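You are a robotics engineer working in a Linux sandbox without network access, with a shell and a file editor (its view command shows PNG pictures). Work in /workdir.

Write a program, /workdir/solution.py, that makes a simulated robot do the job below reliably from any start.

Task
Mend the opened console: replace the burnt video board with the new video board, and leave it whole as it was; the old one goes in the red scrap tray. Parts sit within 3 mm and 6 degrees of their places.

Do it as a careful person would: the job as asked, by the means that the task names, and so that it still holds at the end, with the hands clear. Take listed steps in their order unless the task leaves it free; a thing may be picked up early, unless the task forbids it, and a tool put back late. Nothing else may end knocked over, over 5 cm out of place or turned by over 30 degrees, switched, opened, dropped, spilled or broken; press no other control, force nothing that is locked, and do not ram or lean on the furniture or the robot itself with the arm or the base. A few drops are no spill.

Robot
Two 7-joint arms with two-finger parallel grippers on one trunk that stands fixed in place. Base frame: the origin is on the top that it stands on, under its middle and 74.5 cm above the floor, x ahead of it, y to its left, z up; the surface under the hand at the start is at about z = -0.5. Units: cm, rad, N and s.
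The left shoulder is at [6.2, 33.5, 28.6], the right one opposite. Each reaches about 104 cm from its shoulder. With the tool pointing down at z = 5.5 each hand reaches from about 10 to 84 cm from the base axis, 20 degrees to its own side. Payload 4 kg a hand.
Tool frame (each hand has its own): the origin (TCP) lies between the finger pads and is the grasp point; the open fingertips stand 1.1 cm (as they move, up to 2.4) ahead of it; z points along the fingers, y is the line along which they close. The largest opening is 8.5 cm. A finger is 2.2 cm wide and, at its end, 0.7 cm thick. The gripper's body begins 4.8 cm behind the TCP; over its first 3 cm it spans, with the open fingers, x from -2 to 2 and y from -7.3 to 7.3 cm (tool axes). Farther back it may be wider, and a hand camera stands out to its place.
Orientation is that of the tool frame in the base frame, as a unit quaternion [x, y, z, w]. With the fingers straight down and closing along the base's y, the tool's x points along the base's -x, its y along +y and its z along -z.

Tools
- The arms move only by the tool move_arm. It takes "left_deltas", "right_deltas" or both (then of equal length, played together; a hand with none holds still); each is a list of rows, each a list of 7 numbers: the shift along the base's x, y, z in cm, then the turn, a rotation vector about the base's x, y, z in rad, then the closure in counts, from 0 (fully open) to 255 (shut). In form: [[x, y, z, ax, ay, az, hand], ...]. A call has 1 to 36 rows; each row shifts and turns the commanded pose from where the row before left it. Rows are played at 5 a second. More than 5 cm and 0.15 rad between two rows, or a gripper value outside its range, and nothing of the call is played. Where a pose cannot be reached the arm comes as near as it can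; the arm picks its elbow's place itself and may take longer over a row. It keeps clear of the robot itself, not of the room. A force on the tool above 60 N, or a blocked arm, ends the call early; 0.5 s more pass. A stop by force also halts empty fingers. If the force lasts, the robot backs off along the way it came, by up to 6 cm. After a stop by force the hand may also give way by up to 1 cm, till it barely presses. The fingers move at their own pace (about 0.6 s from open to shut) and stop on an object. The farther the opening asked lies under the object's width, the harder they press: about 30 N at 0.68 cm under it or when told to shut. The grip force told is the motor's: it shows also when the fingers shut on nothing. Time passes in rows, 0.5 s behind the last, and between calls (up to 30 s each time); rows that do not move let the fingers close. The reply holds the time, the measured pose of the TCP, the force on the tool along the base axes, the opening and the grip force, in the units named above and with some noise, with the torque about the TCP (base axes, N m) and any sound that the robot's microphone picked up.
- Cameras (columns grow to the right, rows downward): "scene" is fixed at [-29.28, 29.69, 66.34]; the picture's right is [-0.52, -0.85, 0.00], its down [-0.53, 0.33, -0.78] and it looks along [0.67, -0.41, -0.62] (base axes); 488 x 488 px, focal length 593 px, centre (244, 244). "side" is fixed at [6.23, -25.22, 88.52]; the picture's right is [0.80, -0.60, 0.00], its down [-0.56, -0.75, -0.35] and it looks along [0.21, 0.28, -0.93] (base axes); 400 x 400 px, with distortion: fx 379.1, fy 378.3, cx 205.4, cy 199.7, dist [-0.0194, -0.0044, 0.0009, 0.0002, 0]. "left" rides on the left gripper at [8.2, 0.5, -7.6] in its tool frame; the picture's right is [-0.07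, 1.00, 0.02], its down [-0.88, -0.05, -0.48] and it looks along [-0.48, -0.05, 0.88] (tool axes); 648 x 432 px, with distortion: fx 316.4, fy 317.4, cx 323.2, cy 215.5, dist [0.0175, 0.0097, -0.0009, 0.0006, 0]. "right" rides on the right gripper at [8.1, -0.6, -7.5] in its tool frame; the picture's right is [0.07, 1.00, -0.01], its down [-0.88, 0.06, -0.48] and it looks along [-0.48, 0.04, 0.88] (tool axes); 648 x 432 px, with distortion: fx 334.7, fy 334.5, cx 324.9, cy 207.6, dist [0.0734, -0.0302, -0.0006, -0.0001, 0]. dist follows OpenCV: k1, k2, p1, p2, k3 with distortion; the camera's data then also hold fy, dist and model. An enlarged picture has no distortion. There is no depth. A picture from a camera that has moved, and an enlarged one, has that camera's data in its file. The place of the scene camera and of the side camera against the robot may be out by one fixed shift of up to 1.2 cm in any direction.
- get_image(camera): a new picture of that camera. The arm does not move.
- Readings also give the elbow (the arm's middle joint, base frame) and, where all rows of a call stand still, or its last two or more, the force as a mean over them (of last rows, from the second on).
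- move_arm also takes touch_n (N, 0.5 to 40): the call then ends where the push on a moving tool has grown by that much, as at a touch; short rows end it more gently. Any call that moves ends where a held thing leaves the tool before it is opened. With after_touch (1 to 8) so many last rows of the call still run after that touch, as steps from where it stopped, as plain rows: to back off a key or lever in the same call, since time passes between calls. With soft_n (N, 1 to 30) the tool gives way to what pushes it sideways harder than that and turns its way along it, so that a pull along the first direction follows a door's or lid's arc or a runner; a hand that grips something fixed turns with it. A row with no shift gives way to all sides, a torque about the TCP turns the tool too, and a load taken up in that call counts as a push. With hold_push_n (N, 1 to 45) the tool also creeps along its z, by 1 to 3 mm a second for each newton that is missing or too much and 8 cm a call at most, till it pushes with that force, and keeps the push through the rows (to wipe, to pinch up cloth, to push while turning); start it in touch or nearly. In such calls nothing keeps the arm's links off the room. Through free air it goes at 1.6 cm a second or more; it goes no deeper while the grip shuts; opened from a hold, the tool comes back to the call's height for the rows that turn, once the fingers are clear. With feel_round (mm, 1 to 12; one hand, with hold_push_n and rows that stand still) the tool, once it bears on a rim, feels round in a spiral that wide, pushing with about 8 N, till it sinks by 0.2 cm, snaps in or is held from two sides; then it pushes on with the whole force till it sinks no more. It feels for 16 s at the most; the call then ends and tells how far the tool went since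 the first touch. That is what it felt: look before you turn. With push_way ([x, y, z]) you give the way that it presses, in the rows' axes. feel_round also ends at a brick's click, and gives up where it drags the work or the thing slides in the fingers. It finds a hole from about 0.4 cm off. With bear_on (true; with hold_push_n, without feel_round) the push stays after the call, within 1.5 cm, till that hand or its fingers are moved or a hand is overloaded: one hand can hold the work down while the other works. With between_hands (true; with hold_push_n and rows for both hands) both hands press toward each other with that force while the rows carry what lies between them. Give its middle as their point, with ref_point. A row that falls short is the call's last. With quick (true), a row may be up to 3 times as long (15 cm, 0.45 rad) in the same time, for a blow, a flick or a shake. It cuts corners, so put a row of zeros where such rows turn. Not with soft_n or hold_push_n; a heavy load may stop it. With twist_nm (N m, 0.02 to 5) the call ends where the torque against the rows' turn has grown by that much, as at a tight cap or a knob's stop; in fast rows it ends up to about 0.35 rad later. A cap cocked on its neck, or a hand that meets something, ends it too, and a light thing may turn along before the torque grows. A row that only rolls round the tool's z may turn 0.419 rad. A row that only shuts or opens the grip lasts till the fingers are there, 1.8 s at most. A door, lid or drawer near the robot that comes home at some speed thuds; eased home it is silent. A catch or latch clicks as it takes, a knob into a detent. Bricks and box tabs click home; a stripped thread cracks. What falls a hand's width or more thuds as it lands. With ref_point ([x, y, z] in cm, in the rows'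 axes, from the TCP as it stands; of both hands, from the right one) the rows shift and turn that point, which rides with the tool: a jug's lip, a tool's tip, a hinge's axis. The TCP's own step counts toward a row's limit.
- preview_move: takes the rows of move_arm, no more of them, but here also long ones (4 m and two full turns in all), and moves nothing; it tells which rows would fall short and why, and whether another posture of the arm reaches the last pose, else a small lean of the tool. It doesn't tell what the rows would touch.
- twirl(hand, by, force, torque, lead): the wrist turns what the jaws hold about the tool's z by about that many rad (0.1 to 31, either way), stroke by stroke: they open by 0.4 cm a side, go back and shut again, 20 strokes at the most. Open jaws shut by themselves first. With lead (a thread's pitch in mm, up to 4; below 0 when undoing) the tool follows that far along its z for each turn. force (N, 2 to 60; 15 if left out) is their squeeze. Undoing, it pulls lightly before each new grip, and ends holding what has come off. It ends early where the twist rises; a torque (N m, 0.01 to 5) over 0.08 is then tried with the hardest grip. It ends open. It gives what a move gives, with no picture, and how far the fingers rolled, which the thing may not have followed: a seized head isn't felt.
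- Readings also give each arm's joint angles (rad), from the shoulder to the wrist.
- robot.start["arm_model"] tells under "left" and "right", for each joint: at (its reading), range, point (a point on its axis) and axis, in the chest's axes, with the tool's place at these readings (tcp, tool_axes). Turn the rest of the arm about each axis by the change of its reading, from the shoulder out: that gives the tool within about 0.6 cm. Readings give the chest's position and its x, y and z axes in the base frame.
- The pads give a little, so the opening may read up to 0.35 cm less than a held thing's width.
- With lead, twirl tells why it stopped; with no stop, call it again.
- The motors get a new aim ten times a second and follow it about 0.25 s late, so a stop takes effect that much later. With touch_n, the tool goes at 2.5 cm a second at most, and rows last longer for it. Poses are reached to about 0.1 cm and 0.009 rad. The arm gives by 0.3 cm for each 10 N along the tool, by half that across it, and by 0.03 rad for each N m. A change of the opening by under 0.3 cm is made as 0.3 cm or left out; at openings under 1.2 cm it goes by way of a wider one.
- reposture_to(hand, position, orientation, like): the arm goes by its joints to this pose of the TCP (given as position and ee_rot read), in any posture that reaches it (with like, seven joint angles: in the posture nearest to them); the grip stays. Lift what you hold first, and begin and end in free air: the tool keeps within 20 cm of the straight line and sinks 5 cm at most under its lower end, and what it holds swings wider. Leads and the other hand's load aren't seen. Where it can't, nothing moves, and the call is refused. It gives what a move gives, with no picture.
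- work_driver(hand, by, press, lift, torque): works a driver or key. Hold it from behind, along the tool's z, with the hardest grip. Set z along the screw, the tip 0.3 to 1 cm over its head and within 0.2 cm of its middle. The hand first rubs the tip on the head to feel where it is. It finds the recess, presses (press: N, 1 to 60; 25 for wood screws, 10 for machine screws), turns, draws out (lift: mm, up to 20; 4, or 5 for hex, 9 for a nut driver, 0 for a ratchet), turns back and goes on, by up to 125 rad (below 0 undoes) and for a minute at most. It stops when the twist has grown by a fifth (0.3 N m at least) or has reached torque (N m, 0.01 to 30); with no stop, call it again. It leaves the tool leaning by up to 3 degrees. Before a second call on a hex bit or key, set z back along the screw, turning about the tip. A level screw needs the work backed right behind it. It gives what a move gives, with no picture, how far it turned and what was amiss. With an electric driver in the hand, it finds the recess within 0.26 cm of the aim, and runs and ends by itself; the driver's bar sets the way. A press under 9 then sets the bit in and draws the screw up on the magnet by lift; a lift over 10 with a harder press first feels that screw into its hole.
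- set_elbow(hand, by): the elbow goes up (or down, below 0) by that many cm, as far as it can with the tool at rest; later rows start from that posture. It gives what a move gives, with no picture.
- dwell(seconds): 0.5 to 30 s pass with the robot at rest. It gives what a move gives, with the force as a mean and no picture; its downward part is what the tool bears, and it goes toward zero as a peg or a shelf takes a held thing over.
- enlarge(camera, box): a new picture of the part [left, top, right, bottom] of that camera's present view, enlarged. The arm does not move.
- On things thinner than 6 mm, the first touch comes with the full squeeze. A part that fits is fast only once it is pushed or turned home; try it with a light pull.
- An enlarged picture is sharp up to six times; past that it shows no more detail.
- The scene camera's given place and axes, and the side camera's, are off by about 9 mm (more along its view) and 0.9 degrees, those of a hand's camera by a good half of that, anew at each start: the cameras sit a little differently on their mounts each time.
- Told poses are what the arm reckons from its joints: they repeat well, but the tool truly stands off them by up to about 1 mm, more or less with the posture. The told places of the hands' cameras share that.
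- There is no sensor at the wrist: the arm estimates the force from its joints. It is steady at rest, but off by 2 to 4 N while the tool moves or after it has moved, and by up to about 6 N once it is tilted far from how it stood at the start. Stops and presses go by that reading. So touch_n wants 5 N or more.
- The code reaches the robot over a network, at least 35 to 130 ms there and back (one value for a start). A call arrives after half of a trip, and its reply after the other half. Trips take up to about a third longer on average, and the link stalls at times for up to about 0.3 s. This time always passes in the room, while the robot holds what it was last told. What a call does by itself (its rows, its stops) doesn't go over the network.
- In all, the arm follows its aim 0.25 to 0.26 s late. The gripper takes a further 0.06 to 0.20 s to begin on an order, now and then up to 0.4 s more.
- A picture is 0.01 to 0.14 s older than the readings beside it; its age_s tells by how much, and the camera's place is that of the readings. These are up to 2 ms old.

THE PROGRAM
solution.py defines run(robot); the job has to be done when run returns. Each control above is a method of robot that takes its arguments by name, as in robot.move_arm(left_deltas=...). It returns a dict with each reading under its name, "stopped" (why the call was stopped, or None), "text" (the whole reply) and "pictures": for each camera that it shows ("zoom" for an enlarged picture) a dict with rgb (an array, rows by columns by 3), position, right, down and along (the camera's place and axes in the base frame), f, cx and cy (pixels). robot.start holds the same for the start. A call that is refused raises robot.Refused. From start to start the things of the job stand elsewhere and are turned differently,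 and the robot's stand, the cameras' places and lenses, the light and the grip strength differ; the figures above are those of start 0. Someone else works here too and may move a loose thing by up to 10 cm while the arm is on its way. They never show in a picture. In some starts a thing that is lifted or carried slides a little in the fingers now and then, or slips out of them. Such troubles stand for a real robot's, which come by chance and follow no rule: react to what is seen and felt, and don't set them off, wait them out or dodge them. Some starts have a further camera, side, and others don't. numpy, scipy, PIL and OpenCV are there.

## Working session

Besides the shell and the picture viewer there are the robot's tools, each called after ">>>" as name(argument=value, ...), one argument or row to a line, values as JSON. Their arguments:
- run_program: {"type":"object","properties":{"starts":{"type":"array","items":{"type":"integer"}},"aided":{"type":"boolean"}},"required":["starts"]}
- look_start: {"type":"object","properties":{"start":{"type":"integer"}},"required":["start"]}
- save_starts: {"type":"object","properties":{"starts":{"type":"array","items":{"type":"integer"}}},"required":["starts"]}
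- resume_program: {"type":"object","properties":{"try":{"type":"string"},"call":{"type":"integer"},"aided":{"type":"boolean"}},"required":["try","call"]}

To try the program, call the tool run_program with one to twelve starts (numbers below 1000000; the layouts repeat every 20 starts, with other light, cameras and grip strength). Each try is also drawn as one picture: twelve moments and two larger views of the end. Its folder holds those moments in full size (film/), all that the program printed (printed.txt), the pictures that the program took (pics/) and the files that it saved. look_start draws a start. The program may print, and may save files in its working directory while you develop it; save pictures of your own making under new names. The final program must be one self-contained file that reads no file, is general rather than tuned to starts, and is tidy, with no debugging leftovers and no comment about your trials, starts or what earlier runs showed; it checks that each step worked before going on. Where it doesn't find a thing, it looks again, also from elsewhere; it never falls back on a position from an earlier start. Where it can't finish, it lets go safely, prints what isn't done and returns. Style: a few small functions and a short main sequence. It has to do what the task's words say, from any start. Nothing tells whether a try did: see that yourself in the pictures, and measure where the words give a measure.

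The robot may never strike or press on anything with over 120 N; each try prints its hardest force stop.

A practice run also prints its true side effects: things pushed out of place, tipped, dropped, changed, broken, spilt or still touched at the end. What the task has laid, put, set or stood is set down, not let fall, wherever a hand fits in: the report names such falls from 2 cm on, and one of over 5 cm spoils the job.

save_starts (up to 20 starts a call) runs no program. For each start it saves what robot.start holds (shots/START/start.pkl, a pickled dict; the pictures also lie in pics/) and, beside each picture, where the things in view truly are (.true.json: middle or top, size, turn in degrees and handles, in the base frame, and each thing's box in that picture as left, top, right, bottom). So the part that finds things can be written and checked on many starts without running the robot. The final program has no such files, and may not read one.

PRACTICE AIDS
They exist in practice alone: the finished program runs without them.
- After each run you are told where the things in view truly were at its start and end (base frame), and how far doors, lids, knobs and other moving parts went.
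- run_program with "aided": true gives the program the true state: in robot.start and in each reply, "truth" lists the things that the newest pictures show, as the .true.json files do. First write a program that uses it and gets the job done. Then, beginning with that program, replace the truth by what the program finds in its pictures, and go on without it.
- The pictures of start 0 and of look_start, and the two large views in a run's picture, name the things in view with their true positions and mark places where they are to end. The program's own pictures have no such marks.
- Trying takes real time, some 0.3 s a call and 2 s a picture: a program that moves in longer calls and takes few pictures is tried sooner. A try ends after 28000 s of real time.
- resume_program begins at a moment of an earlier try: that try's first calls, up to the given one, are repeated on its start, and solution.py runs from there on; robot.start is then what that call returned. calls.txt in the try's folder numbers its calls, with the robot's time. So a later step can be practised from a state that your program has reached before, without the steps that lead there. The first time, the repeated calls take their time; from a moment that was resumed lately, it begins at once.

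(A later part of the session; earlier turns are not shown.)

```bash
cd /workdir && cat src/b_vision.py
```

```text
# ---------------------------------------------------------------- pictures

def ramp(values, zero, one):
    return np.clip((values - zero) / (one - zero), 0, 1)


def likeness(rgb):
    """How much each pixel looks like each named colour, from 0 to 1."""
    red, green, blue = np.log(rgb.astype(np.float32) + 8).transpose(2, 0, 1)
    cool, bluish = green - red, blue - green
    light = green - np.median(green)
    plain = ramp(abs(cool), 0.25, 0.13)
    colours = {
        "mat": ramp(cool, 0.12, 0.2) * ramp(bluish, -0.26, -0.18) * ramp(bluish, 0.26, 0.18),
        "green": ramp(cool, 0.1, 0.3) * ramp(bluish, -0.12, -0.27),
        "blue": ramp(bluish - 0.25 * cool, 0.04, 0.2) * ramp(cool, -0.3, -0.15),
        "red": ramp(cool, -0.4, -0.6) * ramp(bluish - 0.5 * cool, -0.05, 0.1),
        "yellow": ramp(bluish, -0.65, -0.9) * ramp(abs(cool + 0.1), 0.35, 0.25),
        "brown": ramp(cool, -0.2, -0.35) * ramp(bluish - 0.5 * cool, 0.05, -0.05),
        "grey": plain * ramp(abs(bluish + 0.05), 0.35, 0.2),
        "cream": plain * ramp(abs(bluish + 0.2), 0.3, 0.15) * ramp(light, -0.9, -0.4),
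    }
    burnt = np.maximum(colours["brown"], 0.7 * plain * ramp(light, -0.3, -0.7))
    colours["charred"] = np.maximum(burnt, colours["blue"])
    colours["stained"] = np.maximum(burnt, colours["cream"])
    return colours


class Picture:
    """A picture freed of distortion, with the pose of its camera."""

    def __init__(self, data):
        self.rgb = np.ascontiguousarray(data["rgb"], np.uint8)
        self.focal = np.array([data["f"], data.get("fy", data["f"])])
        self.centre = np.array([data["cx"], data["cy"]]) - 0.5
        axes = Rotation.from_matrix(np.c_[data["right"], data["down"], data["along"]])
        self.pose = frame(data["position"], axes.as_rotvec())
        self.fingers = None
        if data.get("dist") is not None:
            lens = np.r_[np.c_[np.diag(self.focal), self.centre], [UP]]
            self.rgb = cv2.undistort(self.rgb, lens, np.array(data["dist"], float))

    @property
    def eye(self):
        return self.pose[:3, 3]

    def project(self, points):
        seen = place(inv(self.pose), points)
        return seen[..., :2] / np.maximum(seen[..., 2:], 0.01) * self.focal + self.centre

    def pixels_per_cm(self, point):
        return self.focal[0] / max(place(inv(self.pose), point)[2], 1.0)

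    def sample(self, pixels, blur=0.6):
        smooth = cv2.GaussianBlur(self.rgb.astype(np.float32), (0, 0), blur)
        return cv2.remap(smooth, pixels.astype(np.float32), None, cv2.INTER_LINEAR,
                         borderMode=cv2.BORDER_REPLICATE)

    def shows(self, points):
        """Which points lie within the picture and not behind the hand's own fingers."""
        pixels = self.project(points)
        shown = ((pixels > 3) & (pixels < np.array(self.rgb.shape[1::-1]) - 4)).all(-1)
        if self.fingers:
            shape, pose = self.fingers
            shown &= shape.first_hit(pose, self.eye, points)[1] > 1
        return shown

    def colours_at(self, grid):
        """Colour likeness at a grid of points, and which of them are in view."""
        cell = norm(grid[0, 1] - grid[0, 0]) * self.pixels_per_cm(grid.mean((0, 1)))
        return likeness(self.sample(self.project(grid), np.clip(cell / 3, 0.5, 3))), self.shows(grid)


# ---------------------------------------------------------------- finding things

def patches(picture, colour, height):
    """Patches of one colour on a level plane as (area, points), the largest first."""
    cell = 0.4
    grid = square_grid(shift(40, 0, height), 160, cell)
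    colours, shown = picture.colours_at(grid)
    mask = ((colours[colour] > 0.5) & shown).astype(np.uint8)
    if colour == "mat":
        mask = cv2.morphologyEx(mask, cv2.MORPH_OPEN, np.ones((5, 5)))
    else:
        mask = cv2.morphologyEx(mask, cv2.MORPH_CLOSE, np.ones((5, 5)))
    _, labels, stats, _ = cv2.connectedComponentsWithStats(mask)
    areas = stats[:, cv2.CC_STAT_AREA] * cell ** 2
    return [(areas[i], grid[labels == i]) for i in 1 + np.argsort(-areas[1:])[:6]]


def match_colours(shape, picture, spot, reach, attitudes):
    """Slide the thing, in each attitude, round a spot: (score, pose) pairs, the best first."""
    cells = 24
    cell = 1.1 * shape.radius / cells
    slide = int(reach / cell) + 1
    grid = square_grid(frame(spot + UP * (shape.middle[2] - shape.low[:, 2].min())),
                       cells + slide, cell)
    colours, shown = picture.colours_at(grid)
    votes = {name: ((2 * colours[name] - 0.8) * shown).astype(np.float32) for name in shape.colours}
    footprint = np.prod(np.ptp(shape.corners, axis=0)[:2]) / cell ** 2
    found = []
    for attitude in attitudes:
        pose = shape.resting(attitude, spot)
        boxes = shape.first_hit(pose, picture.eye, grid[slide:-slide, slide:-slide])[0]
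        names = np.array(shape.colours + [""])[boxes]
        scores = sum(cv2.matchTemplate(vote, (names == name).astype(np.float32), cv2.TM_CCORR)
                     for name, vote in votes.items())
        _, best, _, (column, row) = cv2.minMaxLoc(scores)
        found.append((best / footprint, shift((column - slide) * cell, (row - slide) * cell) @ pose))
    return sorted(found, key=lambda pair: -pair[0])


def nearest_edges(shape, picture, pose, reach):
    """Visible edge points of the thing, their normals in the picture and the edges found there."""
    points, tangents = shape.edges(place(inv(pose), picture.eye))
    world = place(pose, points)
    seen = picture.shows(world) & (shape.first_hit(pose, picture.eye, world)[1] > 0.985)
    points, tangents = points[seen], tangents[seen]
    if len(points) < 30:
        raise Trouble("too little of the part is in view")
    pixels = picture.project(world[seen])
    along = unit(picture.project(place(pose, points + 0.01 * tangents)) - pixels)
    normals = along[:, ::-1] * (1, -1)
    density = picture.pixels_per_cm(pose[:3, 3])
    steps = np.arange(-int(reach * density) - 3, int(reach * density) + 4)
    across = pixels[:, None] + steps[:, None] * normals[:, None]
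    strips = np.concatenate([across + k * 0.02 * density * along[:, None] for k in (-1, 0, 1)])
    profile = np.log(picture.sample(strips, 0.8) + 40).reshape(3, *across.shape[:2], 3).mean(0)
    slope = norm(profile[:, 2:] - profile[:, :-2], axis=2)
    before, here, after = slope[:, :-2], slope[:, 1:-1], slope[:, 2:]
    steps = steps[2:-2]
    merit = np.sqrt(here) * np.exp(-(steps / (reach * density)) ** 2)
    best = np.arange(len(points)), (merit * (here >= before) * (here >= after)).argmax(1)
    bend = np.maximum(2 * here[best] - before[best] - after[best], 1e-6)
    offsets = steps[best[1]] + np.clip((after[best] - before[best]) / bend / 2, -1, 1)
    return points, normals / density, pixels + offsets[:, None] * normals, here[best] > 0.07


def fit_edges(shape, picture, guess, play=(1, 1, 1, 0.3, 0.3, 0.3), reach=0.25):
    """Fit the thing's edges to the picture: (share of the edges that agree, pose).

    play tells how far the guess may be off along and about the thing's own axes.
    """
    change = np.zeros(6)

    def posed(values):
        return guess @ frame(values[:3], values[3:])

    for span in np.geomspace(reach, 0.05, 7):
        points, normals, targets, clear = nearest_edges(shape, picture, posed(change), span)

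        def gaps(values):
            return ((picture.project(place(posed(values), points)) - targets) * normals).sum(1)

        slopes = np.array([gaps(change + 1e-4 * step) - gaps(change) for step in np.eye(6)]).T / 1e-4
        stiffness = np.diag((2 * span / np.array(play)) ** 2)
        for _ in range(4):
            gap = gaps(change)
            weighted = slopes.T * clear / (1 + (3 * gap / span) ** 2)
            change -= np.linalg.solve(weighted @ slopes + stiffness,
                                      weighted @ gap + stiffness @ change)
    return np.mean(clear & (abs(gaps(change)) < 0.025)), posed(change)


def dark_spots(picture, size):
    """Middles of the round dark spots that are about that many pixels wide."""
    grey = cv2.GaussianBlur(picture.rgb.mean(2).astype(np.float32), (0, 0), max(0.6, size / 10))
    window = np.ones((int(size * 1.5) | 1,) * 2, np.uint8)
    ground = cv2.morphologyEx(grey, cv2.MORPH_CLOSE, window)
    dark = (ground - grey) / (ground + 8)
    mask = (dark > 0.12) & (dark > 0.5 * cv2.dilate(dark, window))
    _, _, stats, middles = cv2.connectedComponentsWithStats(mask.astype(np.uint8))
    wide, tall, area = stats[:, 2:].T
    return middles[(area > 0.2 * size ** 2) & (area > 0.5 * wide * tall)
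                   & (np.maximum(wide, tall) < 1.8 * size)]


def find_vents(picture, near):
    """The grid of vents on the can's top: (points of CAN_VENTS, their pixels), or None."""
    spots = dark_spots(picture, 0.2 * picture.pixels_per_cm(near))
    if len(spots) < 32:
        return None
    tree, grid = cKDTree(spots), np.round(CAN_VENTS[:, :2] / 0.6)
    for middle, neighbours in zip(spots, tree.query(spots, 5)[1]):
        for a, b in product(spots[neighbours[1:]] - middle, repeat=2):
            if a[1] * b[0] - a[0] * b[1] < 0.7 * norm(a) * norm(b):
                continue
            expected = middle + grid @ (a, b)
            for ring, needed in ((1, 8), (2, 21), (3, 32)):
                gaps, index = tree.query(expected)
                used = (gaps < 0.25 * min(norm(a), norm(b))) & (abs(grid).max(1) <= ring)
                if used.sum() < needed:
                    break
                warp = cv2.findHomography(grid[used], spots[index[used]])[0]
                expected = cv2.perspectiveTransform(grid[None], warp)[0]
            else:
                return CAN_VENTS[used], spots[index[used]]
    return None


def vents_like(picture, guess):
    """The vents, numbered the way round that is nearest to the guessed pose of the can."""
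    found = find_vents(picture, place(guess, CAN_VENTS.mean(0)))
    if found is None:
        raise Trouble("the shield can is not where it was expected")
    points, pixels = found
    expected = picture.project(place(guess, points))
    if ((expected - expected.mean(0)) * pixels).sum() < 0:
        points = points * (-1, -1, 1)
    return points, pixels


def fit_vents(picture, guess, scale):
    """The pose of the can from one picture."""
    points, pixels = vents_like(picture, guess)
    fit = least_squares(lambda v: (picture.project(place(guess @ frame(v[:3], v[3:]), points * scale))
                                   - pixels).ravel(), np.zeros(6))
    return guess @ frame(fit.x[:3], fit.x[3:])


def fit_camera(views, guess):
    """From several views of the level can: the camera's error on its mount, can pose and scale."""
    def gaps(v):
        error, can = frame(v[:3], v[3:6]), level(v[6:9], v[9])
        result = [v[:3] / 3, v[3:6] / 0.05]
        for picture, points, pixels in views:
            as_told = picture.pose @ inv(error) @ inv(picture.pose) @ can
            gap = picture.project(place(as_told, points * v[10])) - pixels
            result.append((gap - 0.97 * gap.mean(0)).ravel())  # a whole view shares the arm's error
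        return np.concatenate(result)

    fit = least_squares(gaps, np.r_[np.zeros(6), guess[:3, 3], heading(guess), 1.0])
    if np.std(fit.fun) > 0.3 or norm(fit.x[:3]) > 2:
        raise Trouble("the views of the shield can disagree")
    return frame(fit.x[:3], fit.x[3:6]), level(fit.x[6:9], fit.x[9]), fit.x[10]
```

```bash
cd /workdir && cat dev/common.py dev/t1.py dev/t2.py dev/lib.py dev/mont.py; cat solution.py | tail -150
```

```text
import sys,glob,pickle,time,os,json
sys.path.insert(0,'/workdir/dev')
exec(''.join(open(f).read() for f in sorted(glob.glob('/workdir/src/[a-z]_*.py'))))
np.set_printoptions(suppress=True,linewidth=170,precision=3)
from dist import tr
def TT(s):
    T=tr(s%20); T.update(tr(s)); return T
def draw(pic,shape,pose,col=(255,0,255),im=None):
    im=pic.rgb[...,::-1].copy() if im is None else im
    p,_=shape.edges(place(inv(pose),pic.eye)); w=place(pose,p); ok=pic.shows(w)&(shape.first_hit(pose,pic.eye,w)[1]>.985)
    for u in pic.project(w[ok]): cv2.circle(im,tuple(np.round(u*16).astype(int)),16,col,-1,cv2.LINE_AA,4)
    return im
def sheet(ims,cols,out='/tmp/a.png',size=(648,432)):
    ims=[cv2.resize(i,size,interpolation=cv2.INTER_AREA) for i in ims]; ims+=[0*ims[0]]*(-len(ims)%cols)
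    cv2.imwrite(out,np.vstack([np.hstack(ims[i:i+cols]) for i in range(0,len(ims),cols)]))
def ps(p): return '[%.2f %.2f %.2f] yaw %.1f tilt %.1f'%(*p[:3,3],np.degrees(heading(p)),np.degrees(np.arccos(min(1,p[2,2]))))
exec(open('/workdir/dev/common.py').read())
R={}
t0=time.time()
for s in range(60):
    d=pickle.load(open(f'shots/{s}/start.pkl','rb'));T=TT(s)
    for cam in('scene','side'):
        pic=Picture(d['pictures'][cam])
        for name,shape,col,h,amin,reach,n in(('steel shield can',CONSOLE,'green',2,25,9,48),('red scrap tray',TRAY,'red',1.5,15,4,24),('new video board',NEW_BOARD,'blue',.6,1,2,12)):
            c=[match_colours(shape,pic,np.r_[P.mean(0)[:2],.4],reach,[turn(z=a) for a in circle(n)])[0] for a,P in patches(pic,col,h)[:3] if a>amin]
            if not c: print(s,cam,name,'none'); continue
            c.sort(key=lambda x:-x[0]); sc,p=c[0]; e=norm(p[:2,3]-T[name]['centre'][:2]); ey=(np.degrees(heading(p))-T[name]['yaw']+180)%360-180
            R.setdefault((name,cam),[]).append((sc,c[1][0] if len(c)>1 else 0,e,abs(ey)))
            if e>3.5 or (shape is CONSOLE and abs(ey)>8): print(s,cam,name,np.round([sc,e,ey],2))
for k,v in R.items(): print(k); print(np.percentile(v,[0,5,50,95,100],axis=0).T)
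print(time.time()-t0)
exec(open('/workdir/dev/common.py').read())
E=frame([-0.1768,0.1157,-0.0376],[0.0013,-0.0034,-0.0052]); s=.9355
def P(pat,E=E):
    out=[]
    for f in sorted(glob.glob(pat)):
        p=Picture(pickle.load(open(f,'rb'))['pictures']['zoom']); p.pose=p.pose@E; out.append(p)
    return out
if __name__=='__main__':
  g=level([17.4,-9.8,.2],-1.3)
  e,c,sc=fit_camera([(p,*vents_like(p,g)) for p in P('runs/009_start0/*_can.pkl',np.eye(4))],g); print(e[:3,3],ps(c),sc)
  for p in P('runs/009_start0/*_can.pkl'): print(ps(fit_vents(p,g,s)))
  ims=[]
  B=NEW_BOARD.scaled(s)
  for p in P('runs/009_start0/*_new.pkl')+P('runs/002_start0/1*_zoom.pkl'):
    t=time.time(); m=match_colours(B,p,np.array([34.5,-19,.2]),2,[turn(z=a) for a in circle(36)]); t1=time.time()
    q,pose=fit_edges(B,p,m[0][1]); print(round(m[0][0],2),ps(m[0][1]),round(q,2),ps(pose),round(t1-t,2),round(time.time()-t1,2)); ims.append(draw(p,B,pose))
  S=SOCKET.scaled(s)
  for p in P('runs/009_start0/*_socket.pkl'):
    q,pose=fit_edges(S,p,level([24.7,-7.9,1.8],-1.29)); print(round(q,2),ps(pose)); ims.append(draw(p,S,pose))
  sheet([ims[i] for i in(0,3,5,10)],2)
import numpy as np, cv2, pickle
from scipy.spatial.transform import Rotation as Rot
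DOWN = np.diag([-1.0, 1.0, -1.0])
def Rz(a): return Rot.from_rotvec([0,0,a]).as_matrix()
def down(yaw, pitch=0.0):
    return Rz(yaw) @ Rot.from_rotvec([0,pitch,0]).as_matrix() @ DOWN
def counts(w): return float(np.clip(255*(1-w/8.5),0,255))
class Arm:
    def __init__(s, robot, side):
        s.r=robot; s.side=side; s.last=robot.start
        s.p,s.R=s.measured(); s.g=counts(s.last[side+'_width']) if s.last[side+'_grasp_force']<3 else 255
        if s.g<3: s.g=0
    def measured(s):
        return np.array(s.last[s.side+'_position'],float), Rot.from_quat(s.last[s.side+'_ee_rot']).as_matrix()
    def rows(s,p,R,g,step=4.5,turn=0.14):
        d=np.array(p,float)-s.p; rv=Rot.from_matrix(R@s.R.T).as_rotvec()
        n=int(max(1,np.ceil(np.linalg.norm(d)/step),np.ceil(np.linalg.norm(rv)/turn)))
        return [[*(d/n),*(rv/n),g] for _ in range(n)]
    def go(s,p=None,R=None,g=None,step=4.5,still=0,tag='',**kw):
        p=s.p if p is None else np.array(p,float); R=s.R if R is None else R; g=s.g if g is None else g
        rows=s.rows(p,R,g,step)+[[0]*6+[g]]*still
        rows=[[float(x) for x in r] for r in rows]
        for i in range(0,len(rows),36):
            s.last=s.r.move_arm(**{s.side+'_deltas':rows[i:i+36]},**kw)
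            if s.last['stopped']: break
        s.g=g
        s.p,s.R=s.measured()
        L=s.last
        print(tag,s.side,'t',L['time_s'],'aim',np.round(p,2),'at',s.p,'rerr',np.round(Rot.from_matrix(R@s.R.T).as_rotvec(),3),'F',L[s.side+'_force'],'T',L[s.side+'_wrist_torque'],'w',L[s.side+'_width'],'gf',L[s.side+'_grasp_force'],'j7',L[s.side+'_joint angles'][6],'el',np.round(L[s.side+'_elbow']),'stop',(L['stopped'] or '')[:100],[l for l in L['text'].split('\n') if not l.startswith(('left_','right_','chest','time_s','left joints','right joints','stopped'))])
        return s.last
def truth(d,name):
    for t in d['truth']:
        if t['name']==name and 'centre' in t: return t
N=[0]
def save(d,tag):
    N[0]+=1
    pickle.dump(dict(d),open(f'{N[0]:02d}_{tag}.pkl','wb'))

def tip(w): return 1.1+np.sqrt(5.75**2-(w/2-0.55)**2)-4.4
def camproj(pic,P):
    d=np.array(P)-pic['position']; z=d@pic['along']
    return pic['cx']+pic['f']*(d@pic['right'])/z, pic['cy']+pic['f']*(d@pic['down'])/z, z
def zoom(A,P,half,tag):
    st=A.r.start; 
    if not hasattr(A,'mount'):
        d=A.r.get_image(camera=A.side); pic=d['pictures'][A.side]; p,R=A.measured()
        A.mount=dict(pic); A.mount['position']=R.T@(pic['position']-p)
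        for k in('right','down','along'): A.mount[k]=R.T@pic[k]
    u,v,z=camproj(A.mount,A.R.T@(np.array(P)-A.p))
    h=max(36,A.mount['f']*half/z); w=1.5*h
    u=np.clip(u,w,648-w); v=np.clip(v,h,432-h)
    d=A.r.enlarge(camera=A.side,box=[int(u-w),int(v-h),int(u+w),int(v+h)]); d['pose']=A.measured(); save(d,tag); return d
def view(A,c,yaw,pitch,dist,half,tag):
    R=down(yaw,pitch); look=R@np.array([-0.48,0,0.88])
    A.go(np.array(c)-look*dist-R@np.array([8.1,0,-7.5]),R,still=2)
    return zoom(A,c,half,tag)
import numpy as np,cv2,pickle,glob
from scipy.spatial.transform import Rotation as Rot
from scipy.spatial import cKDTree
from scipy.optimize import least_squares
GRID=np.array([(i,j) for j in range(-2,3) for i in range(-3,4)],float)
def dark_spots(rgb,size):
    g=cv2.GaussianBlur(cv2.cvtColor(rgb,cv2.COLOR_RGB2GRAY).astype('f4'),(0,0),max(0.6,size/10))
    k=int(size*1.7)|1
    bg=cv2.morphologyEx(g,cv2.MORPH_CLOSE,cv2.getStructuringElement(cv2.MORPH_ELLIPSE,(k,k)))
    dark=(bg-g)/(bg+8)
    peak=cv2.dilate(dark,np.ones((k,k),np.uint8))
    n,lab,st,cen=cv2.connectedComponentsWithStats(((dark>0.12)&(dark>0.5*peak)).astype('u1'))
    a=st[:,4]; ok=(a>0.2*size**2)&(a<1.8*size**2)&(a>0.55*st[:,2]*st[:,3])&(np.maximum(st[:,2],st[:,3])<2*size)
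    return cen[ok]
def find_grid(rgb,size):
    pts=dark_spots(rgb,size)
    if len(pts)<30: return None
    tree=cKDTree(pts); best=None
    for c,near in zip(pts,tree.query(pts,7)[1]):
        v=pts[near[1:]]-c; a=v[0]
        b=next((w for w in v[1:] if abs(a@w)<0.6*np.linalg.norm(a)*np.linalg.norm(w)),None)
        if b is None: continue
        for a,b in((a,b),(b,a)):
            if a[0]*b[1]-a[1]*b[0]>0: b=-b
            guess=c+GRID@np.array([a,b]); tol=0.25*min(np.linalg.norm(a),np.linalg.norm(b))
            for ring in(1,2,3):
                d,i=tree.query(guess); use=(d<tol)&(abs(GRID).max(1)<=ring)
                if use.sum()<(7,20,32)[ring-1]: break
                H=cv2.findHomography(GRID[use],pts[i[use]])[0]
                guess=cv2.perspectiveTransform(GRID[None],H)[0]
            else: return GRID[use],pts[i[use]]
def T(R,p):
    M=np.eye(4);M[:3,:3]=R;M[:3,3]=p;return M
def vT(v): return T(Rot.from_rotvec(v[3:6]).as_matrix(),v[:3])
def camT(pic): return T(Rot.from_matrix(np.c_[pic['right'],pic['down'],pic['along']]).as_matrix(),pic['position'])
def proj(pic,C,P):
    q=(np.asarray(P,float)-C[:3,3])@C[:3,:3]; return q[...,:2]/q[...,2:]*pic['f']+[pic['cx']-.5,pic['cy']-.5]
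def ap(M,P): return np.asarray(P,float)@M[:3,:3].T+M[:3,3]
def calib(pics,c0,yaw0,verbose=True,free_f=False):
    obs=[]
    M0=vT(np.r_[c0,0,0,yaw0])
    for p in pics:
        size=p['f']*0.19/np.linalg.norm(p['position']-c0)
        r=find_grid(p['rgb'],size)
        if r is None: print('no grid'); continue
        g,uv=r; g=np.c_[g,0*g[:,0]]; e=proj(p,camT(p),ap(M0,g*.55))
        if np.sum((e-e.mean(0))*(uv-uv.mean(0)))<0: g=-g
        obs.append((p,g,uv))
    def res(x):
        M=vT(np.r_[x[6:9],0,0,x[9]]);E=vT(x[:6])
        return np.concatenate([(proj(p,camT(p)@E,ap(M,g*x[10]))-uv).ravel() for p,g,uv in obs]+[x[:3]/.3*3,x[3:6]/.005*3])
    r=least_squares(res,np.r_[np.zeros(6),c0,yaw0,.55]); x=r.x
    if verbose:
        print(np.round(x,4)); i=0
        for p,g,uv in obs:
            e=r.fun[i:i+2*len(g)].reshape(-1,2); i+=2*len(g)
            q=least_squares(lambda y:(proj(p,camT(p)@vT(x[:6]),ap(vT(np.r_[x[6:9],0,0,x[9]])@vT(y),g*x[10]))-uv).ravel(),np.zeros(6))
            print(len(g),e.mean(0).round(2),e.std(0).round(2),'free',q.x.round(3),q.fun.std().round(2))
    return vT(x[:6]),vT(np.r_[x[6:9],0,0,x[9]]),x[10]
def ortho(pic,C,M,x0,x1,y0,y1,z,ppc):
    X,Y=np.meshgrid(np.arange(x0,x1,1/ppc),np.arange(y1,y0,-1/ppc))
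    uv=proj(pic,C,ap(M,np.stack([X,Y,0*X+z],-1))).astype('f4')
    return cv2.remap(pic['rgb'],uv[...,0],uv[...,1],cv2.INTER_LINEAR)
def load(pat): return [pickle.load(open(f,'rb')) for f in sorted(glob.glob(pat))]

def fk(model,q):
    M=np.eye(4); pts=[]
    for p,a,d in zip(np.array(model['point']),np.array(model['axis']),np.asarray(q)-model['at']):
        pts.append(ap(M,p)); R=cv2.Rodrigues(a*d)[0]; M=M@T(R,p-R@p)
    return M@T(np.array(model['tool_axes']).T,model['tcp']),np.array(pts)
def ik(A,p,R):
    model=A.r.start['arm_model'][A.side]; ch=np.array(A.r.start['chest position']); p=p-ch
    lo,hi=np.array(model['range']).T; sh=np.array(model['point'][1]); w=p-R[:,2]*30.95-sh; n=np.cross(w,[0,0,1]); n/=np.linalg.norm(n)
    def res(q):
        M,pts=fk(model,q)
        return np.r_[M[:3,3]-p,30*(M[:3,:3]-R).ravel(),0.3*q[2]]
    az=np.arctan2(w[1],w[0])*model['axis'][0][2]
    r=min((least_squares(res,[az,.5,0,1.6,0,1,j],bounds=(lo+.05,hi-.05)) for j in(-2,0,2)),key=lambda r:r.cost)
    return r.x,r.cost
def repost(A,p,R,tag=''):
    p=np.array(p,float)
    q,c=ik(A,p,R)
    A.last=L=A.r.reposture_to(hand=A.side,position=[float(x) for x in p],orientation=[float(x) for x in Rot.from_matrix(R).as_quat()],like=[float(x) for x in q])
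    A.p,A.R=A.measured()
    print('REP',tag,A.side,L['time_s'],p.round(2),A.p,q.round(2),round(c,4),L[A.side+'_joint angles'],L[A.side+'_elbow'],L['stopped'],[l for l in L['text'].split('\n') if not l.startswith(('left_','right_','chest','time_s'))])

def Ry(a): return Rot.from_rotvec([0,a,0]).as_matrix()
HAND_BALLS=np.array([(0,4.3,-6,2.7),(0,-4.3,-6,2.7),(0,0,-9,4.2),(0,0,-14,4.6),(0,0,-20,4.6),(0,0,-26,5),(8.7,0,-8.7,2.6),(5.5,2.5,-16.5,3),(5.5,-2.5,-16.5,3),(-4.5,0,-12,2.5)],float)
def posture(side,p,R,swivel=0.0):
    m=1 if side=='left' else -1; S=np.array([6,33*m,28.6]); L1,L2,L3=42.08,31.43,30.95
    W=p-L3*R[:,2]; v=W-S; d=np.linalg.norm(v)
    if not 26<d<72: return None
    q4=np.arccos((d*d-L1*L1-L2*L2)/(2*L1*L2))
    R3=Rot.from_rotvec(v/d*swivel).as_matrix()@Rz(np.arctan2(v[1],v[0]))@Ry(np.arccos(v[2]/d)-np.arctan2(L2*np.sin(q4),L1+L2*np.cos(q4)))
    Rw=(R3@Ry(q4)).T@R@Rz(np.pi)
    zyz=lambda M:[np.arctan2(M[1,2],M[0,2]),np.arccos(M[2,2]),np.arctan2(M[2,1],-M[2,0])]
    q=np.r_[zyz(R3),q4,zyz(Rw)]*[-m,1,m,1,m,1,m]
    Eb=S+L1*R3[:,2]
    balls=np.r_[np.c_[np.r_[np.linspace(S,Eb,7),np.linspace(Eb,W,6)],np.full(13,5.)],np.c_[HAND_BALLS[:,:3]@R.T+p,HAND_BALLS[:,3]]]
    return q,balls
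def gap(a,b): return (np.linalg.norm(a[:,None,:3]-b[:,:3],axis=2)-a[:,None,3]-b[:,3]).min()
def ik(A,p,R):
    q=posture(A.side,p,R)[0]; return np.clip(q,-3,3),0
def viewpose(c,yaw,pitch,dist):
    R=down(yaw,pitch); return np.array(c)-R@np.array([-0.48,0,0.88])*dist-R@np.array([8.1,0,-7.5]),R
def fl(rows): return [[float(v) for v in r] for r in rows]
def show(A,L,tag):
    A.last=L; A.p,A.R=A.measured(); print(tag,L['time_s'],A.p,L[A.side+'_force'],L[A.side+'_width'],L['stopped'],[l for l in L['text'].split('\n') if not l.startswith(('left_','right_','chest','time_s','left joints','right joints'))])
import sys,cv2,numpy as np
out=sys.argv[1]; cols=int(sys.argv[2]); rot=int(sys.argv[3]); fs=sys.argv[4:]
import os
sc=float(os.environ.get('SC',1))
ims=[]
for f in fs:
    im=cv2.imread(f)
    if rot: im=im[::-1,::-1].copy()
    if sc!=1: im=cv2.resize(im,None,fx=sc,fy=sc,interpolation=cv2.INTER_AREA if sc<1 else cv2.INTER_CUBIC)
    cv2.putText(im,'/'.join(x for x in f.split('/')[-3:] if x not in('pics','runs'))[:-4],(3,14),0,0.45,(0,255,255),1); ims.append(im)
h=max(i.shape[0] for i in ims); w=max(i.shape[1] for i in ims)
rows=(len(ims)+cols-1)//cols
M=np.zeros((rows*h,cols*w,3),np.uint8)
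for k,i in enumerate(ims): M[k//cols*h:k//cols*h+i.shape[0],k%cols*w:k%cols*w+i.shape[1]]=i
cv2.imwrite(out,M)
def zoom(A,P,half,tag):
    st=A.r.start; 
    if not hasattr(A,'mount'):
        d=A.r.get_image(camera=A.side); pic=d['pictures'][A.side]; p,R=A.measured()
        A.mount=dict(pic); A.mount['position']=R.T@(pic['position']-p)
        for k in('right','down','along'): A.mount[k]=R.T@pic[k]
    u,v,z=camproj(A.mount,A.R.T@(np.array(P)-A.p))
    h=max(36,A.mount['f']*half/z); w=1.5*h
    u=np.clip(u,w,648-w); v=np.clip(v,h,432-h)
    d=A.r.enlarge(camera=A.side,box=[int(u-w),int(v-h),int(u+w),int(v+h)]); d['pose']=A.measured(); save(d,tag); return d
def view(A,c,yaw,pitch,dist,half,tag):
    R=down(yaw,pitch); look=R@np.array([-0.48,0,0.88])
    A.go(np.array(c)-look*dist-R@np.array([8.1,0,-7.5]),R,still=2)
    return zoom(A,c,half,tag)
import numpy as np,cv2,pickle,glob
from scipy.spatial.transform import Rotation as Rot
from scipy.spatial import cKDTree
from scipy.optimize import least_squares
GRID=np.array([(i,j) for j in range(-2,3) for i in range(-3,4)],float)
def dark_spots(rgb,size):
    g=cv2.GaussianBlur(cv2.cvtColor(rgb,cv2.COLOR_RGB2GRAY).astype('f4'),(0,0),max(0.6,size/10))
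    k=int(size*1.7)|1
    bg=cv2.morphologyEx(g,cv2.MORPH_CLOSE,cv2.getStructuringElement(cv2.MORPH_ELLIPSE,(k,k)))
    dark=(bg-g)/(bg+8)
    peak=cv2.dilate(dark,np.ones((k,k),np.uint8))
    n,lab,st,cen=cv2.connectedComponentsWithStats(((dark>0.12)&(dark>0.5*peak)).astype('u1'))
    a=st[:,4]; ok=(a>0.2*size**2)&(a<1.8*size**2)&(a>0.55*st[:,2]*st[:,3])&(np.maximum(st[:,2],st[:,3])<2*size)
    return cen[ok]
def find_grid(rgb,size):
    pts=dark_spots(rgb,size)
    if len(pts)<30: return None
    tree=cKDTree(pts); best=None
    for c,near in zip(pts,tree.query(pts,7)[1]):
        v=pts[near[1:]]-c; a=v[0]
        b=next((w for w in v[1:] if abs(a@w)<0.6*np.linalg.norm(a)*np.linalg.norm(w)),None)
        if b is None: continue
        for a,b in((a,b),(b,a)):
            if a[0]*b[1]-a[1]*b[0]>0: b=-b
            guess=c+GRID@np.array([a,b]); tol=0.25*min(np.linalg.norm(a),np.linalg.norm(b))
            for ring in(1,2,3):
                d,i=tree.query(guess); use=(d<tol)&(abs(GRID).max(1)<=ring)
                if use.sum()<(7,20,32)[ring-1]: break
                H=cv2.findHomography(GRID[use],pts[i[use]])[0]
                guess=cv2.perspectiveTransform(GRID[None],H)[0]
            else: return GRID[use],pts[i[use]]
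def T(R,p):
    M=np.eye(4);M[:3,:3]=R;M[:3,3]=p;return M
def vT(v): return T(Rot.from_rotvec(v[3:6]).as_matrix(),v[:3])
def camT(pic): return T(Rot.from_matrix(np.c_[pic['right'],pic['down'],pic['along']]).as_matrix(),pic['position'])
def proj(pic,C,P):
    q=(np.asarray(P,float)-C[:3,3])@C[:3,:3]; return q[...,:2]/q[...,2:]*pic['f']+[pic['cx']-.5,pic['cy']-.5]
def ap(M,P): return np.asarray(P,float)@M[:3,:3].T+M[:3,3]
def calib(pics,c0,yaw0,verbose=True,free_f=False):
    obs=[]
    M0=vT(np.r_[c0,0,0,yaw0])
    for p in pics:
        size=p['f']*0.19/np.linalg.norm(p['position']-c0)
        r=find_grid(p['rgb'],size)
        if r is None: print('no grid'); continue
        g,uv=r; g=np.c_[g,0*g[:,0]]; e=proj(p,camT(p),ap(M0,g*.55))
        if np.sum((e-e.mean(0))*(uv-uv.mean(0)))<0: g=-g
        obs.append((p,g,uv))
    def res(x):
        M=vT(np.r_[x[6:9],0,0,x[9]]);E=vT(x[:6])
        return np.concatenate([(proj(p,camT(p)@E,ap(M,g*x[10]))-uv).ravel() for p,g,uv in obs]+[x[:3]/.3*3,x[3:6]/.005*3])
    r=least_squares(res,np.r_[np.zeros(6),c0,yaw0,.55]); x=r.x
    if verbose:
        print(np.round(x,4)); i=0
        for p,g,uv in obs:
            e=r.fun[i:i+2*len(g)].reshape(-1,2); i+=2*len(g)
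            q=least_squares(lambda y:(proj(p,camT(p)@vT(x[:6]),ap(vT(np.r_[x[6:9],0,0,x[9]])@vT(y),g*x[10]))-uv).ravel(),np.zeros(6))
            print(len(g),e.mean(0).round(2),e.std(0).round(2),'free',q.x.round(3),q.fun.std().round(2))
    return vT(x[:6]),vT(np.r_[x[6:9],0,0,x[9]]),x[10]
def ortho(pic,C,M,x0,x1,y0,y1,z,ppc):
    X,Y=np.meshgrid(np.arange(x0,x1,1/ppc),np.arange(y1,y0,-1/ppc))
    uv=proj(pic,C,ap(M,np.stack([X,Y,0*X+z],-1))).astype('f4')
    return cv2.remap(pic['rgb'],uv[...,0],uv[...,1],cv2.INTER_LINEAR)
def load(pat): return [pickle.load(open(f,'rb')) for f in sorted(glob.glob(pat))]

def fk(model,q):
    M=np.eye(4); pts=[]
    for p,a,d in zip(np.array(model['point']),np.array(model['axis']),np.asarray(q)-model['at']):
        pts.append(ap(M,p)); R=cv2.Rodrigues(a*d)[0]; M=M@T(R,p-R@p)
    return M@T(np.array(model['tool_axes']).T,model['tcp']),np.array(pts)
def ik(A,p,R):
    model=A.r.start['arm_model'][A.side]; ch=np.array(A.r.start['chest position']); p=p-ch
    lo,hi=np.array(model['range']).T; sh=np.array(model['point'][1]); w=p-R[:,2]*30.95-sh; n=np.cross(w,[0,0,1]); n/=np.linalg.norm(n)
    def res(q):
        M,pts=fk(model,q)
        return np.r_[M[:3,3]-p,30*(M[:3,:3]-R).ravel(),0.3*q[2]]
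    az=np.arctan2(w[1],w[0])*model['axis'][0][2]
    r=min((least_squares(res,[az,.5,0,1.6,0,1,j],bounds=(lo+.05,hi-.05)) for j in(-2,0,2)),key=lambda r:r.cost)
    return r.x,r.cost
def repost(A,p,R,tag=''):
    p=np.array(p,float)
    q,c=ik(A,p,R)
    A.last=L=A.r.reposture_to(hand=A.side,position=[float(x) for x in p],orientation=[float(x) for x in Rot.from_matrix(R).as_quat()],like=[float(x) for x in q])
    A.p,A.R=A.measured()
    print('REP',tag,A.side,L['time_s'],p.round(2),A.p,q.round(2),round(c,4),L[A.side+'_joint angles'],L[A.side+'_elbow'],L['stopped'],[l for l in L['text'].split('\n') if not l.startswith(('left_','right_','chest','time_s'))])

def Ry(a): return Rot.from_rotvec([0,a,0]).as_matrix()
HAND_BALLS=np.array([(0,4.3,-6,2.7),(0,-4.3,-6,2.7),(0,0,-9,4.2),(0,0,-14,4.6),(0,0,-20,4.6),(0,0,-26,5),(8.7,0,-8.7,2.6),(5.5,2.5,-16.5,3),(5.5,-2.5,-16.5,3),(-4.5,0,-12,2.5)],float)
def posture(side,p,R,swivel=0.0):
    m=1 if side=='left' else -1; S=np.array([6,33*m,28.6]); L1,L2,L3=42.08,31.43,30.95
    W=p-L3*R[:,2]; v=W-S; d=np.linalg.norm(v)
    if not 26<d<72: return None
    q4=np.arccos((d*d-L1*L1-L2*L2)/(2*L1*L2))
    R3=Rot.from_rotvec(v/d*swivel).as_matrix()@Rz(np.arctan2(v[1],v[0]))@Ry(np.arccos(v[2]/d)-np.arctan2(L2*np.sin(q4),L1+L2*np.cos(q4)))
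    Rw=(R3@Ry(q4)).T@R@Rz(np.pi)
    zyz=lambda M:[np.arctan2(M[1,2],M[0,2]),np.arccos(M[2,2]),np.arctan2(M[2,1],-M[2,0])]
    q=np.r_[zyz(R3),q4,zyz(Rw)]*[-m,1,m,1,m,1,m]
    Eb=S+L1*R3[:,2]
    balls=np.r_[np.c_[np.r_[np.linspace(S,Eb,7),np.linspace(Eb,W,6)],np.full(13,5.)],np.c_[HAND_BALLS[:,:3]@R.T+p,HAND_BALLS[:,3]]]
    return q,balls
def gap(a,b): return (np.linalg.norm(a[:,None,:3]-b[:,:3],axis=2)-a[:,None,3]-b[:,3]).min()
def ik(A,p,R):
    q=posture(A.side,p,R)[0]; return np.clip(q,-3,3),0
def viewpose(c,yaw,pitch,dist):
    R=down(yaw,pitch); return np.array(c)-R@np.array([-0.48,0,0.88])*dist-R@np.array([8.1,0,-7.5]),R
def fl(rows): return [[float(v) for v in r] for r in rows]
def show(A,L,tag):
    A.last=L; A.p,A.R=A.measured(); print(tag,L['time_s'],A.p,L[A.side+'_force'],L[A.side+'_width'],L['stopped'],[l for l in L['text'].split('\n') if not l.startswith(('left_','right_','chest','time_s','left joints','right joints'))])
def run(robot):
    A=Arm(robot,'left');B=Arm(robot,'right')
    s=.937; ct=np.array([24.61,-7.86,3.81]); yaw=np.radians(14.8); M=vT(np.r_[ct,0,0,yaw-np.pi/2]); R0=down(yaw); mat=.22
    g=ap(M,[0,.45*s,0]); g[2]=3.42+tip(3)-.8
    A.go(g+[0,0,2],R0,counts(4.0),still=3)
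    A.go(g,R0,step=.5,still=2)
    zoom(A,g-[0,0,2.4],2.5,'oldpre')
    A.go(g=255,still=4,tag='grip')
    zoom(A,g-[0,0,2.4],2.5,'oldgrip')
    for i in range(8): A.go(A.p+[0,0,0.1],step=0.1,still=2,tag='pull')
    A.go(g+[0,0,3],R0,step=.3)
    d=zoom(A,A.p-[0,0,2.4],2.5,'oldheld'); print(truth(d,'burnt video board'))
    B.go(B.p-B.R[:,2]*8)
    A.go([24,15,A.p[2]+1],R0,step=3)
    A.go([24,15,4.5],R0,step=3)
    A.go(A.p-[0,0,2],step=.15,touch_n=6,tag='set')
    A.go(g=counts(4),still=3)
    A.go(A.p+[0,0,10]); zoom(A,[24,15,1],8,'tray')
    A.go([32,22,16],R0)
    B.go(g=0,still=3)
    pk=np.array([17.4,-9.8,2.2])
    repost(B,*viewpose(pk,0,0.2,28)); zoom(B,pk,3,'can')
    for dy,pitch,dist in ((-0.3,0.45,16),(-1.5,0,15),(0,0,12.5)): view(B,pk,yaw+dy,pitch,dist,3,'can')
    sk=ct-[0,0,1.7]
    for dy,pitch,dist in ((0,0,14),(0,0.5,15),(-1.5,-0.4,15),(0,-0.2,15)): view(B,sk,yaw+dy,pitch,dist,2.6,'socket')
    nb=np.array([34.1,-19.4,.8]); y0=np.radians(41+90-360)
    for dy,pitch,dist in ((3.3,0,14),(3.3,0.5,14),(2.3,0,14),(1.57,-0.4,14),(0.7,-0.3,14),(0,-0.4,14)):
        repost(B,*viewpose(nb,y0+dy,pitch,dist)); B.go(still=2); zoom(B,nb,2,'new')
```

```bash
cd /workdir && cat dev/dist.py | head -40; ls runs runs/009_start0 runs/008_start0; python dev/t2.py; cp /tmp/a.png /tmp/b.png; SC=1 python dev/mont.py /tmp/a.png 2 0 start0/pics/000_scene.png start0/pics/000_side.png start0/pics/000_left.png start0/pics/000_right.png
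```

```text
import json,pickle,glob,numpy as np,os
def tr(s):
    T={}
    for f in glob.glob(f'shots/{s}/pics/*.true.json'):
        for t in json.load(open(f))['things']:
            if 'centre' in t: T[t['name']]=t
    return T
if __name__=='__main__':
  for s in sorted(map(int,os.listdir('shots')),key=lambda s:(s%20,s)):
    d=pickle.load(open(f'shots/{s}/start.pkl','rb')); T=tr(s)
    b=T.get('new video board',dict(centre=0,yaw=0,tilt=0));c=T['steel shield can'];t=T['red scrap tray']
    print(s,'side' in d['pictures'],'nb',b['centre'],b['yaw'],b['tilt'],'can',c['centre'],c['yaw'],T['opened console']['size'][0],'tray',t['centre'][:2],d['arm_model']['left']['point'][0][1], set(T)-set(tr(0)) or '')
runs:
002_start0
005_start0
006_start0
007_start0
008_start0
009_start0

runs/008_start0:
01_can.pkl
02_can.pkl
03_can.pkl
04_can.pkl
05_can.pkl
06_cangrip.pkl
07_canheld.pkl
08_old.pkl
cal.pkl
calls.txt
film
film.png
pics
printed.txt
solution.py

runs/009_start0:
01_oldpre.pkl
02_oldgrip.pkl
03_oldheld.pkl
04_tray.pkl
05_can.pkl
06_can.pkl
07_can.pkl
08_can.pkl
09_socket.pkl
10_socket.pkl
11_socket.pkl
12_socket.pkl
13_new.pkl
14_new.pkl
15_new.pkl
16_new.pkl
17_new.pkl
18_new.pkl
calls.txt
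film
film.png
pics
printed.txt
solution.py
[-0.179  0.118 -0.035] [17.37 -9.72 0.25] yaw -75.3 tilt 0.0 0.9353012934510889
[17.37 -9.72 0.27] yaw -75.3 tilt 0.3
[17.36 -9.73 0.25] yaw -75.3 tilt 0.2
[17.38 -9.71 0.26] yaw -75.3 tilt 0.1
[17.35 -9.71 0.24] yaw -75.3 tilt 0.1
1.03 [34.15 -19.35 0.20] yaw 40.0 tilt 0.0 0.9 [34.06 -19.35 0.27] yaw 40.6 tilt 0.4 0.07 0.05
0.91 [34.03 -19.35 0.20] yaw 40.0 tilt 0.0 0.87 [34.05 -19.37 0.28] yaw 40.5 tilt 0.3 0.06 0.04
0.92 [34.03 -19.47 0.20] yaw 40.0 tilt 0.0 0.88 [34.07 -19.37 0.26] yaw 40.3 tilt 0.5 0.06 0.04
0.86 [34.03 -19.47 0.20] yaw 40.0 tilt 0.0 0.77 [34.04 -19.44 0.29] yaw 40.6 tilt 1.7 0.06 0.04
1.0 [33.91 -19.35 0.20] yaw 40.0 tilt 0.0 0.93 [34.06 -19.41 0.25] yaw 40.5 tilt 0.7 0.06 0.04
1.29 [34.03 -19.35 0.20] yaw 40.0 tilt 0.0 0.92 [34.05 -19.44 0.26] yaw 40.4 tilt 0.8 0.06 0.04
0.99 [34.15 -19.35 0.20] yaw 40.0 tilt 0.0 0.88 [34.03 -19.37 0.27] yaw 40.6 tilt 0.1 0.06 0.04
0.94 [34.03 -19.35 0.20] yaw 40.0 tilt 0.0 0.92 [34.04 -19.37 0.30] yaw 40.4 tilt 0.2 0.06 0.04
0.97 [34.15 -19.35 0.20] yaw 40.0 tilt 0.0 0.89 [34.06 -19.33 0.29] yaw 40.2 tilt 0.6 0.06 0.04
1.05 [34.15 -19.47 0.20] yaw 40.0 tilt 0.0 0.61 [34.15 -19.46 0.25] yaw 40.3 tilt 5.2 0.06 0.04
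0.92 [24.68 -7.73 1.76] yaw -75.1 tilt 5.4
0.9 [24.61 -7.81 1.73] yaw -75.2 tilt 1.1
0.97 [24.70 -7.94 1.82] yaw -74.8 tilt 3.4
0.95 [24.69 -7.73 1.83] yaw -75.0 tilt 5.9
```

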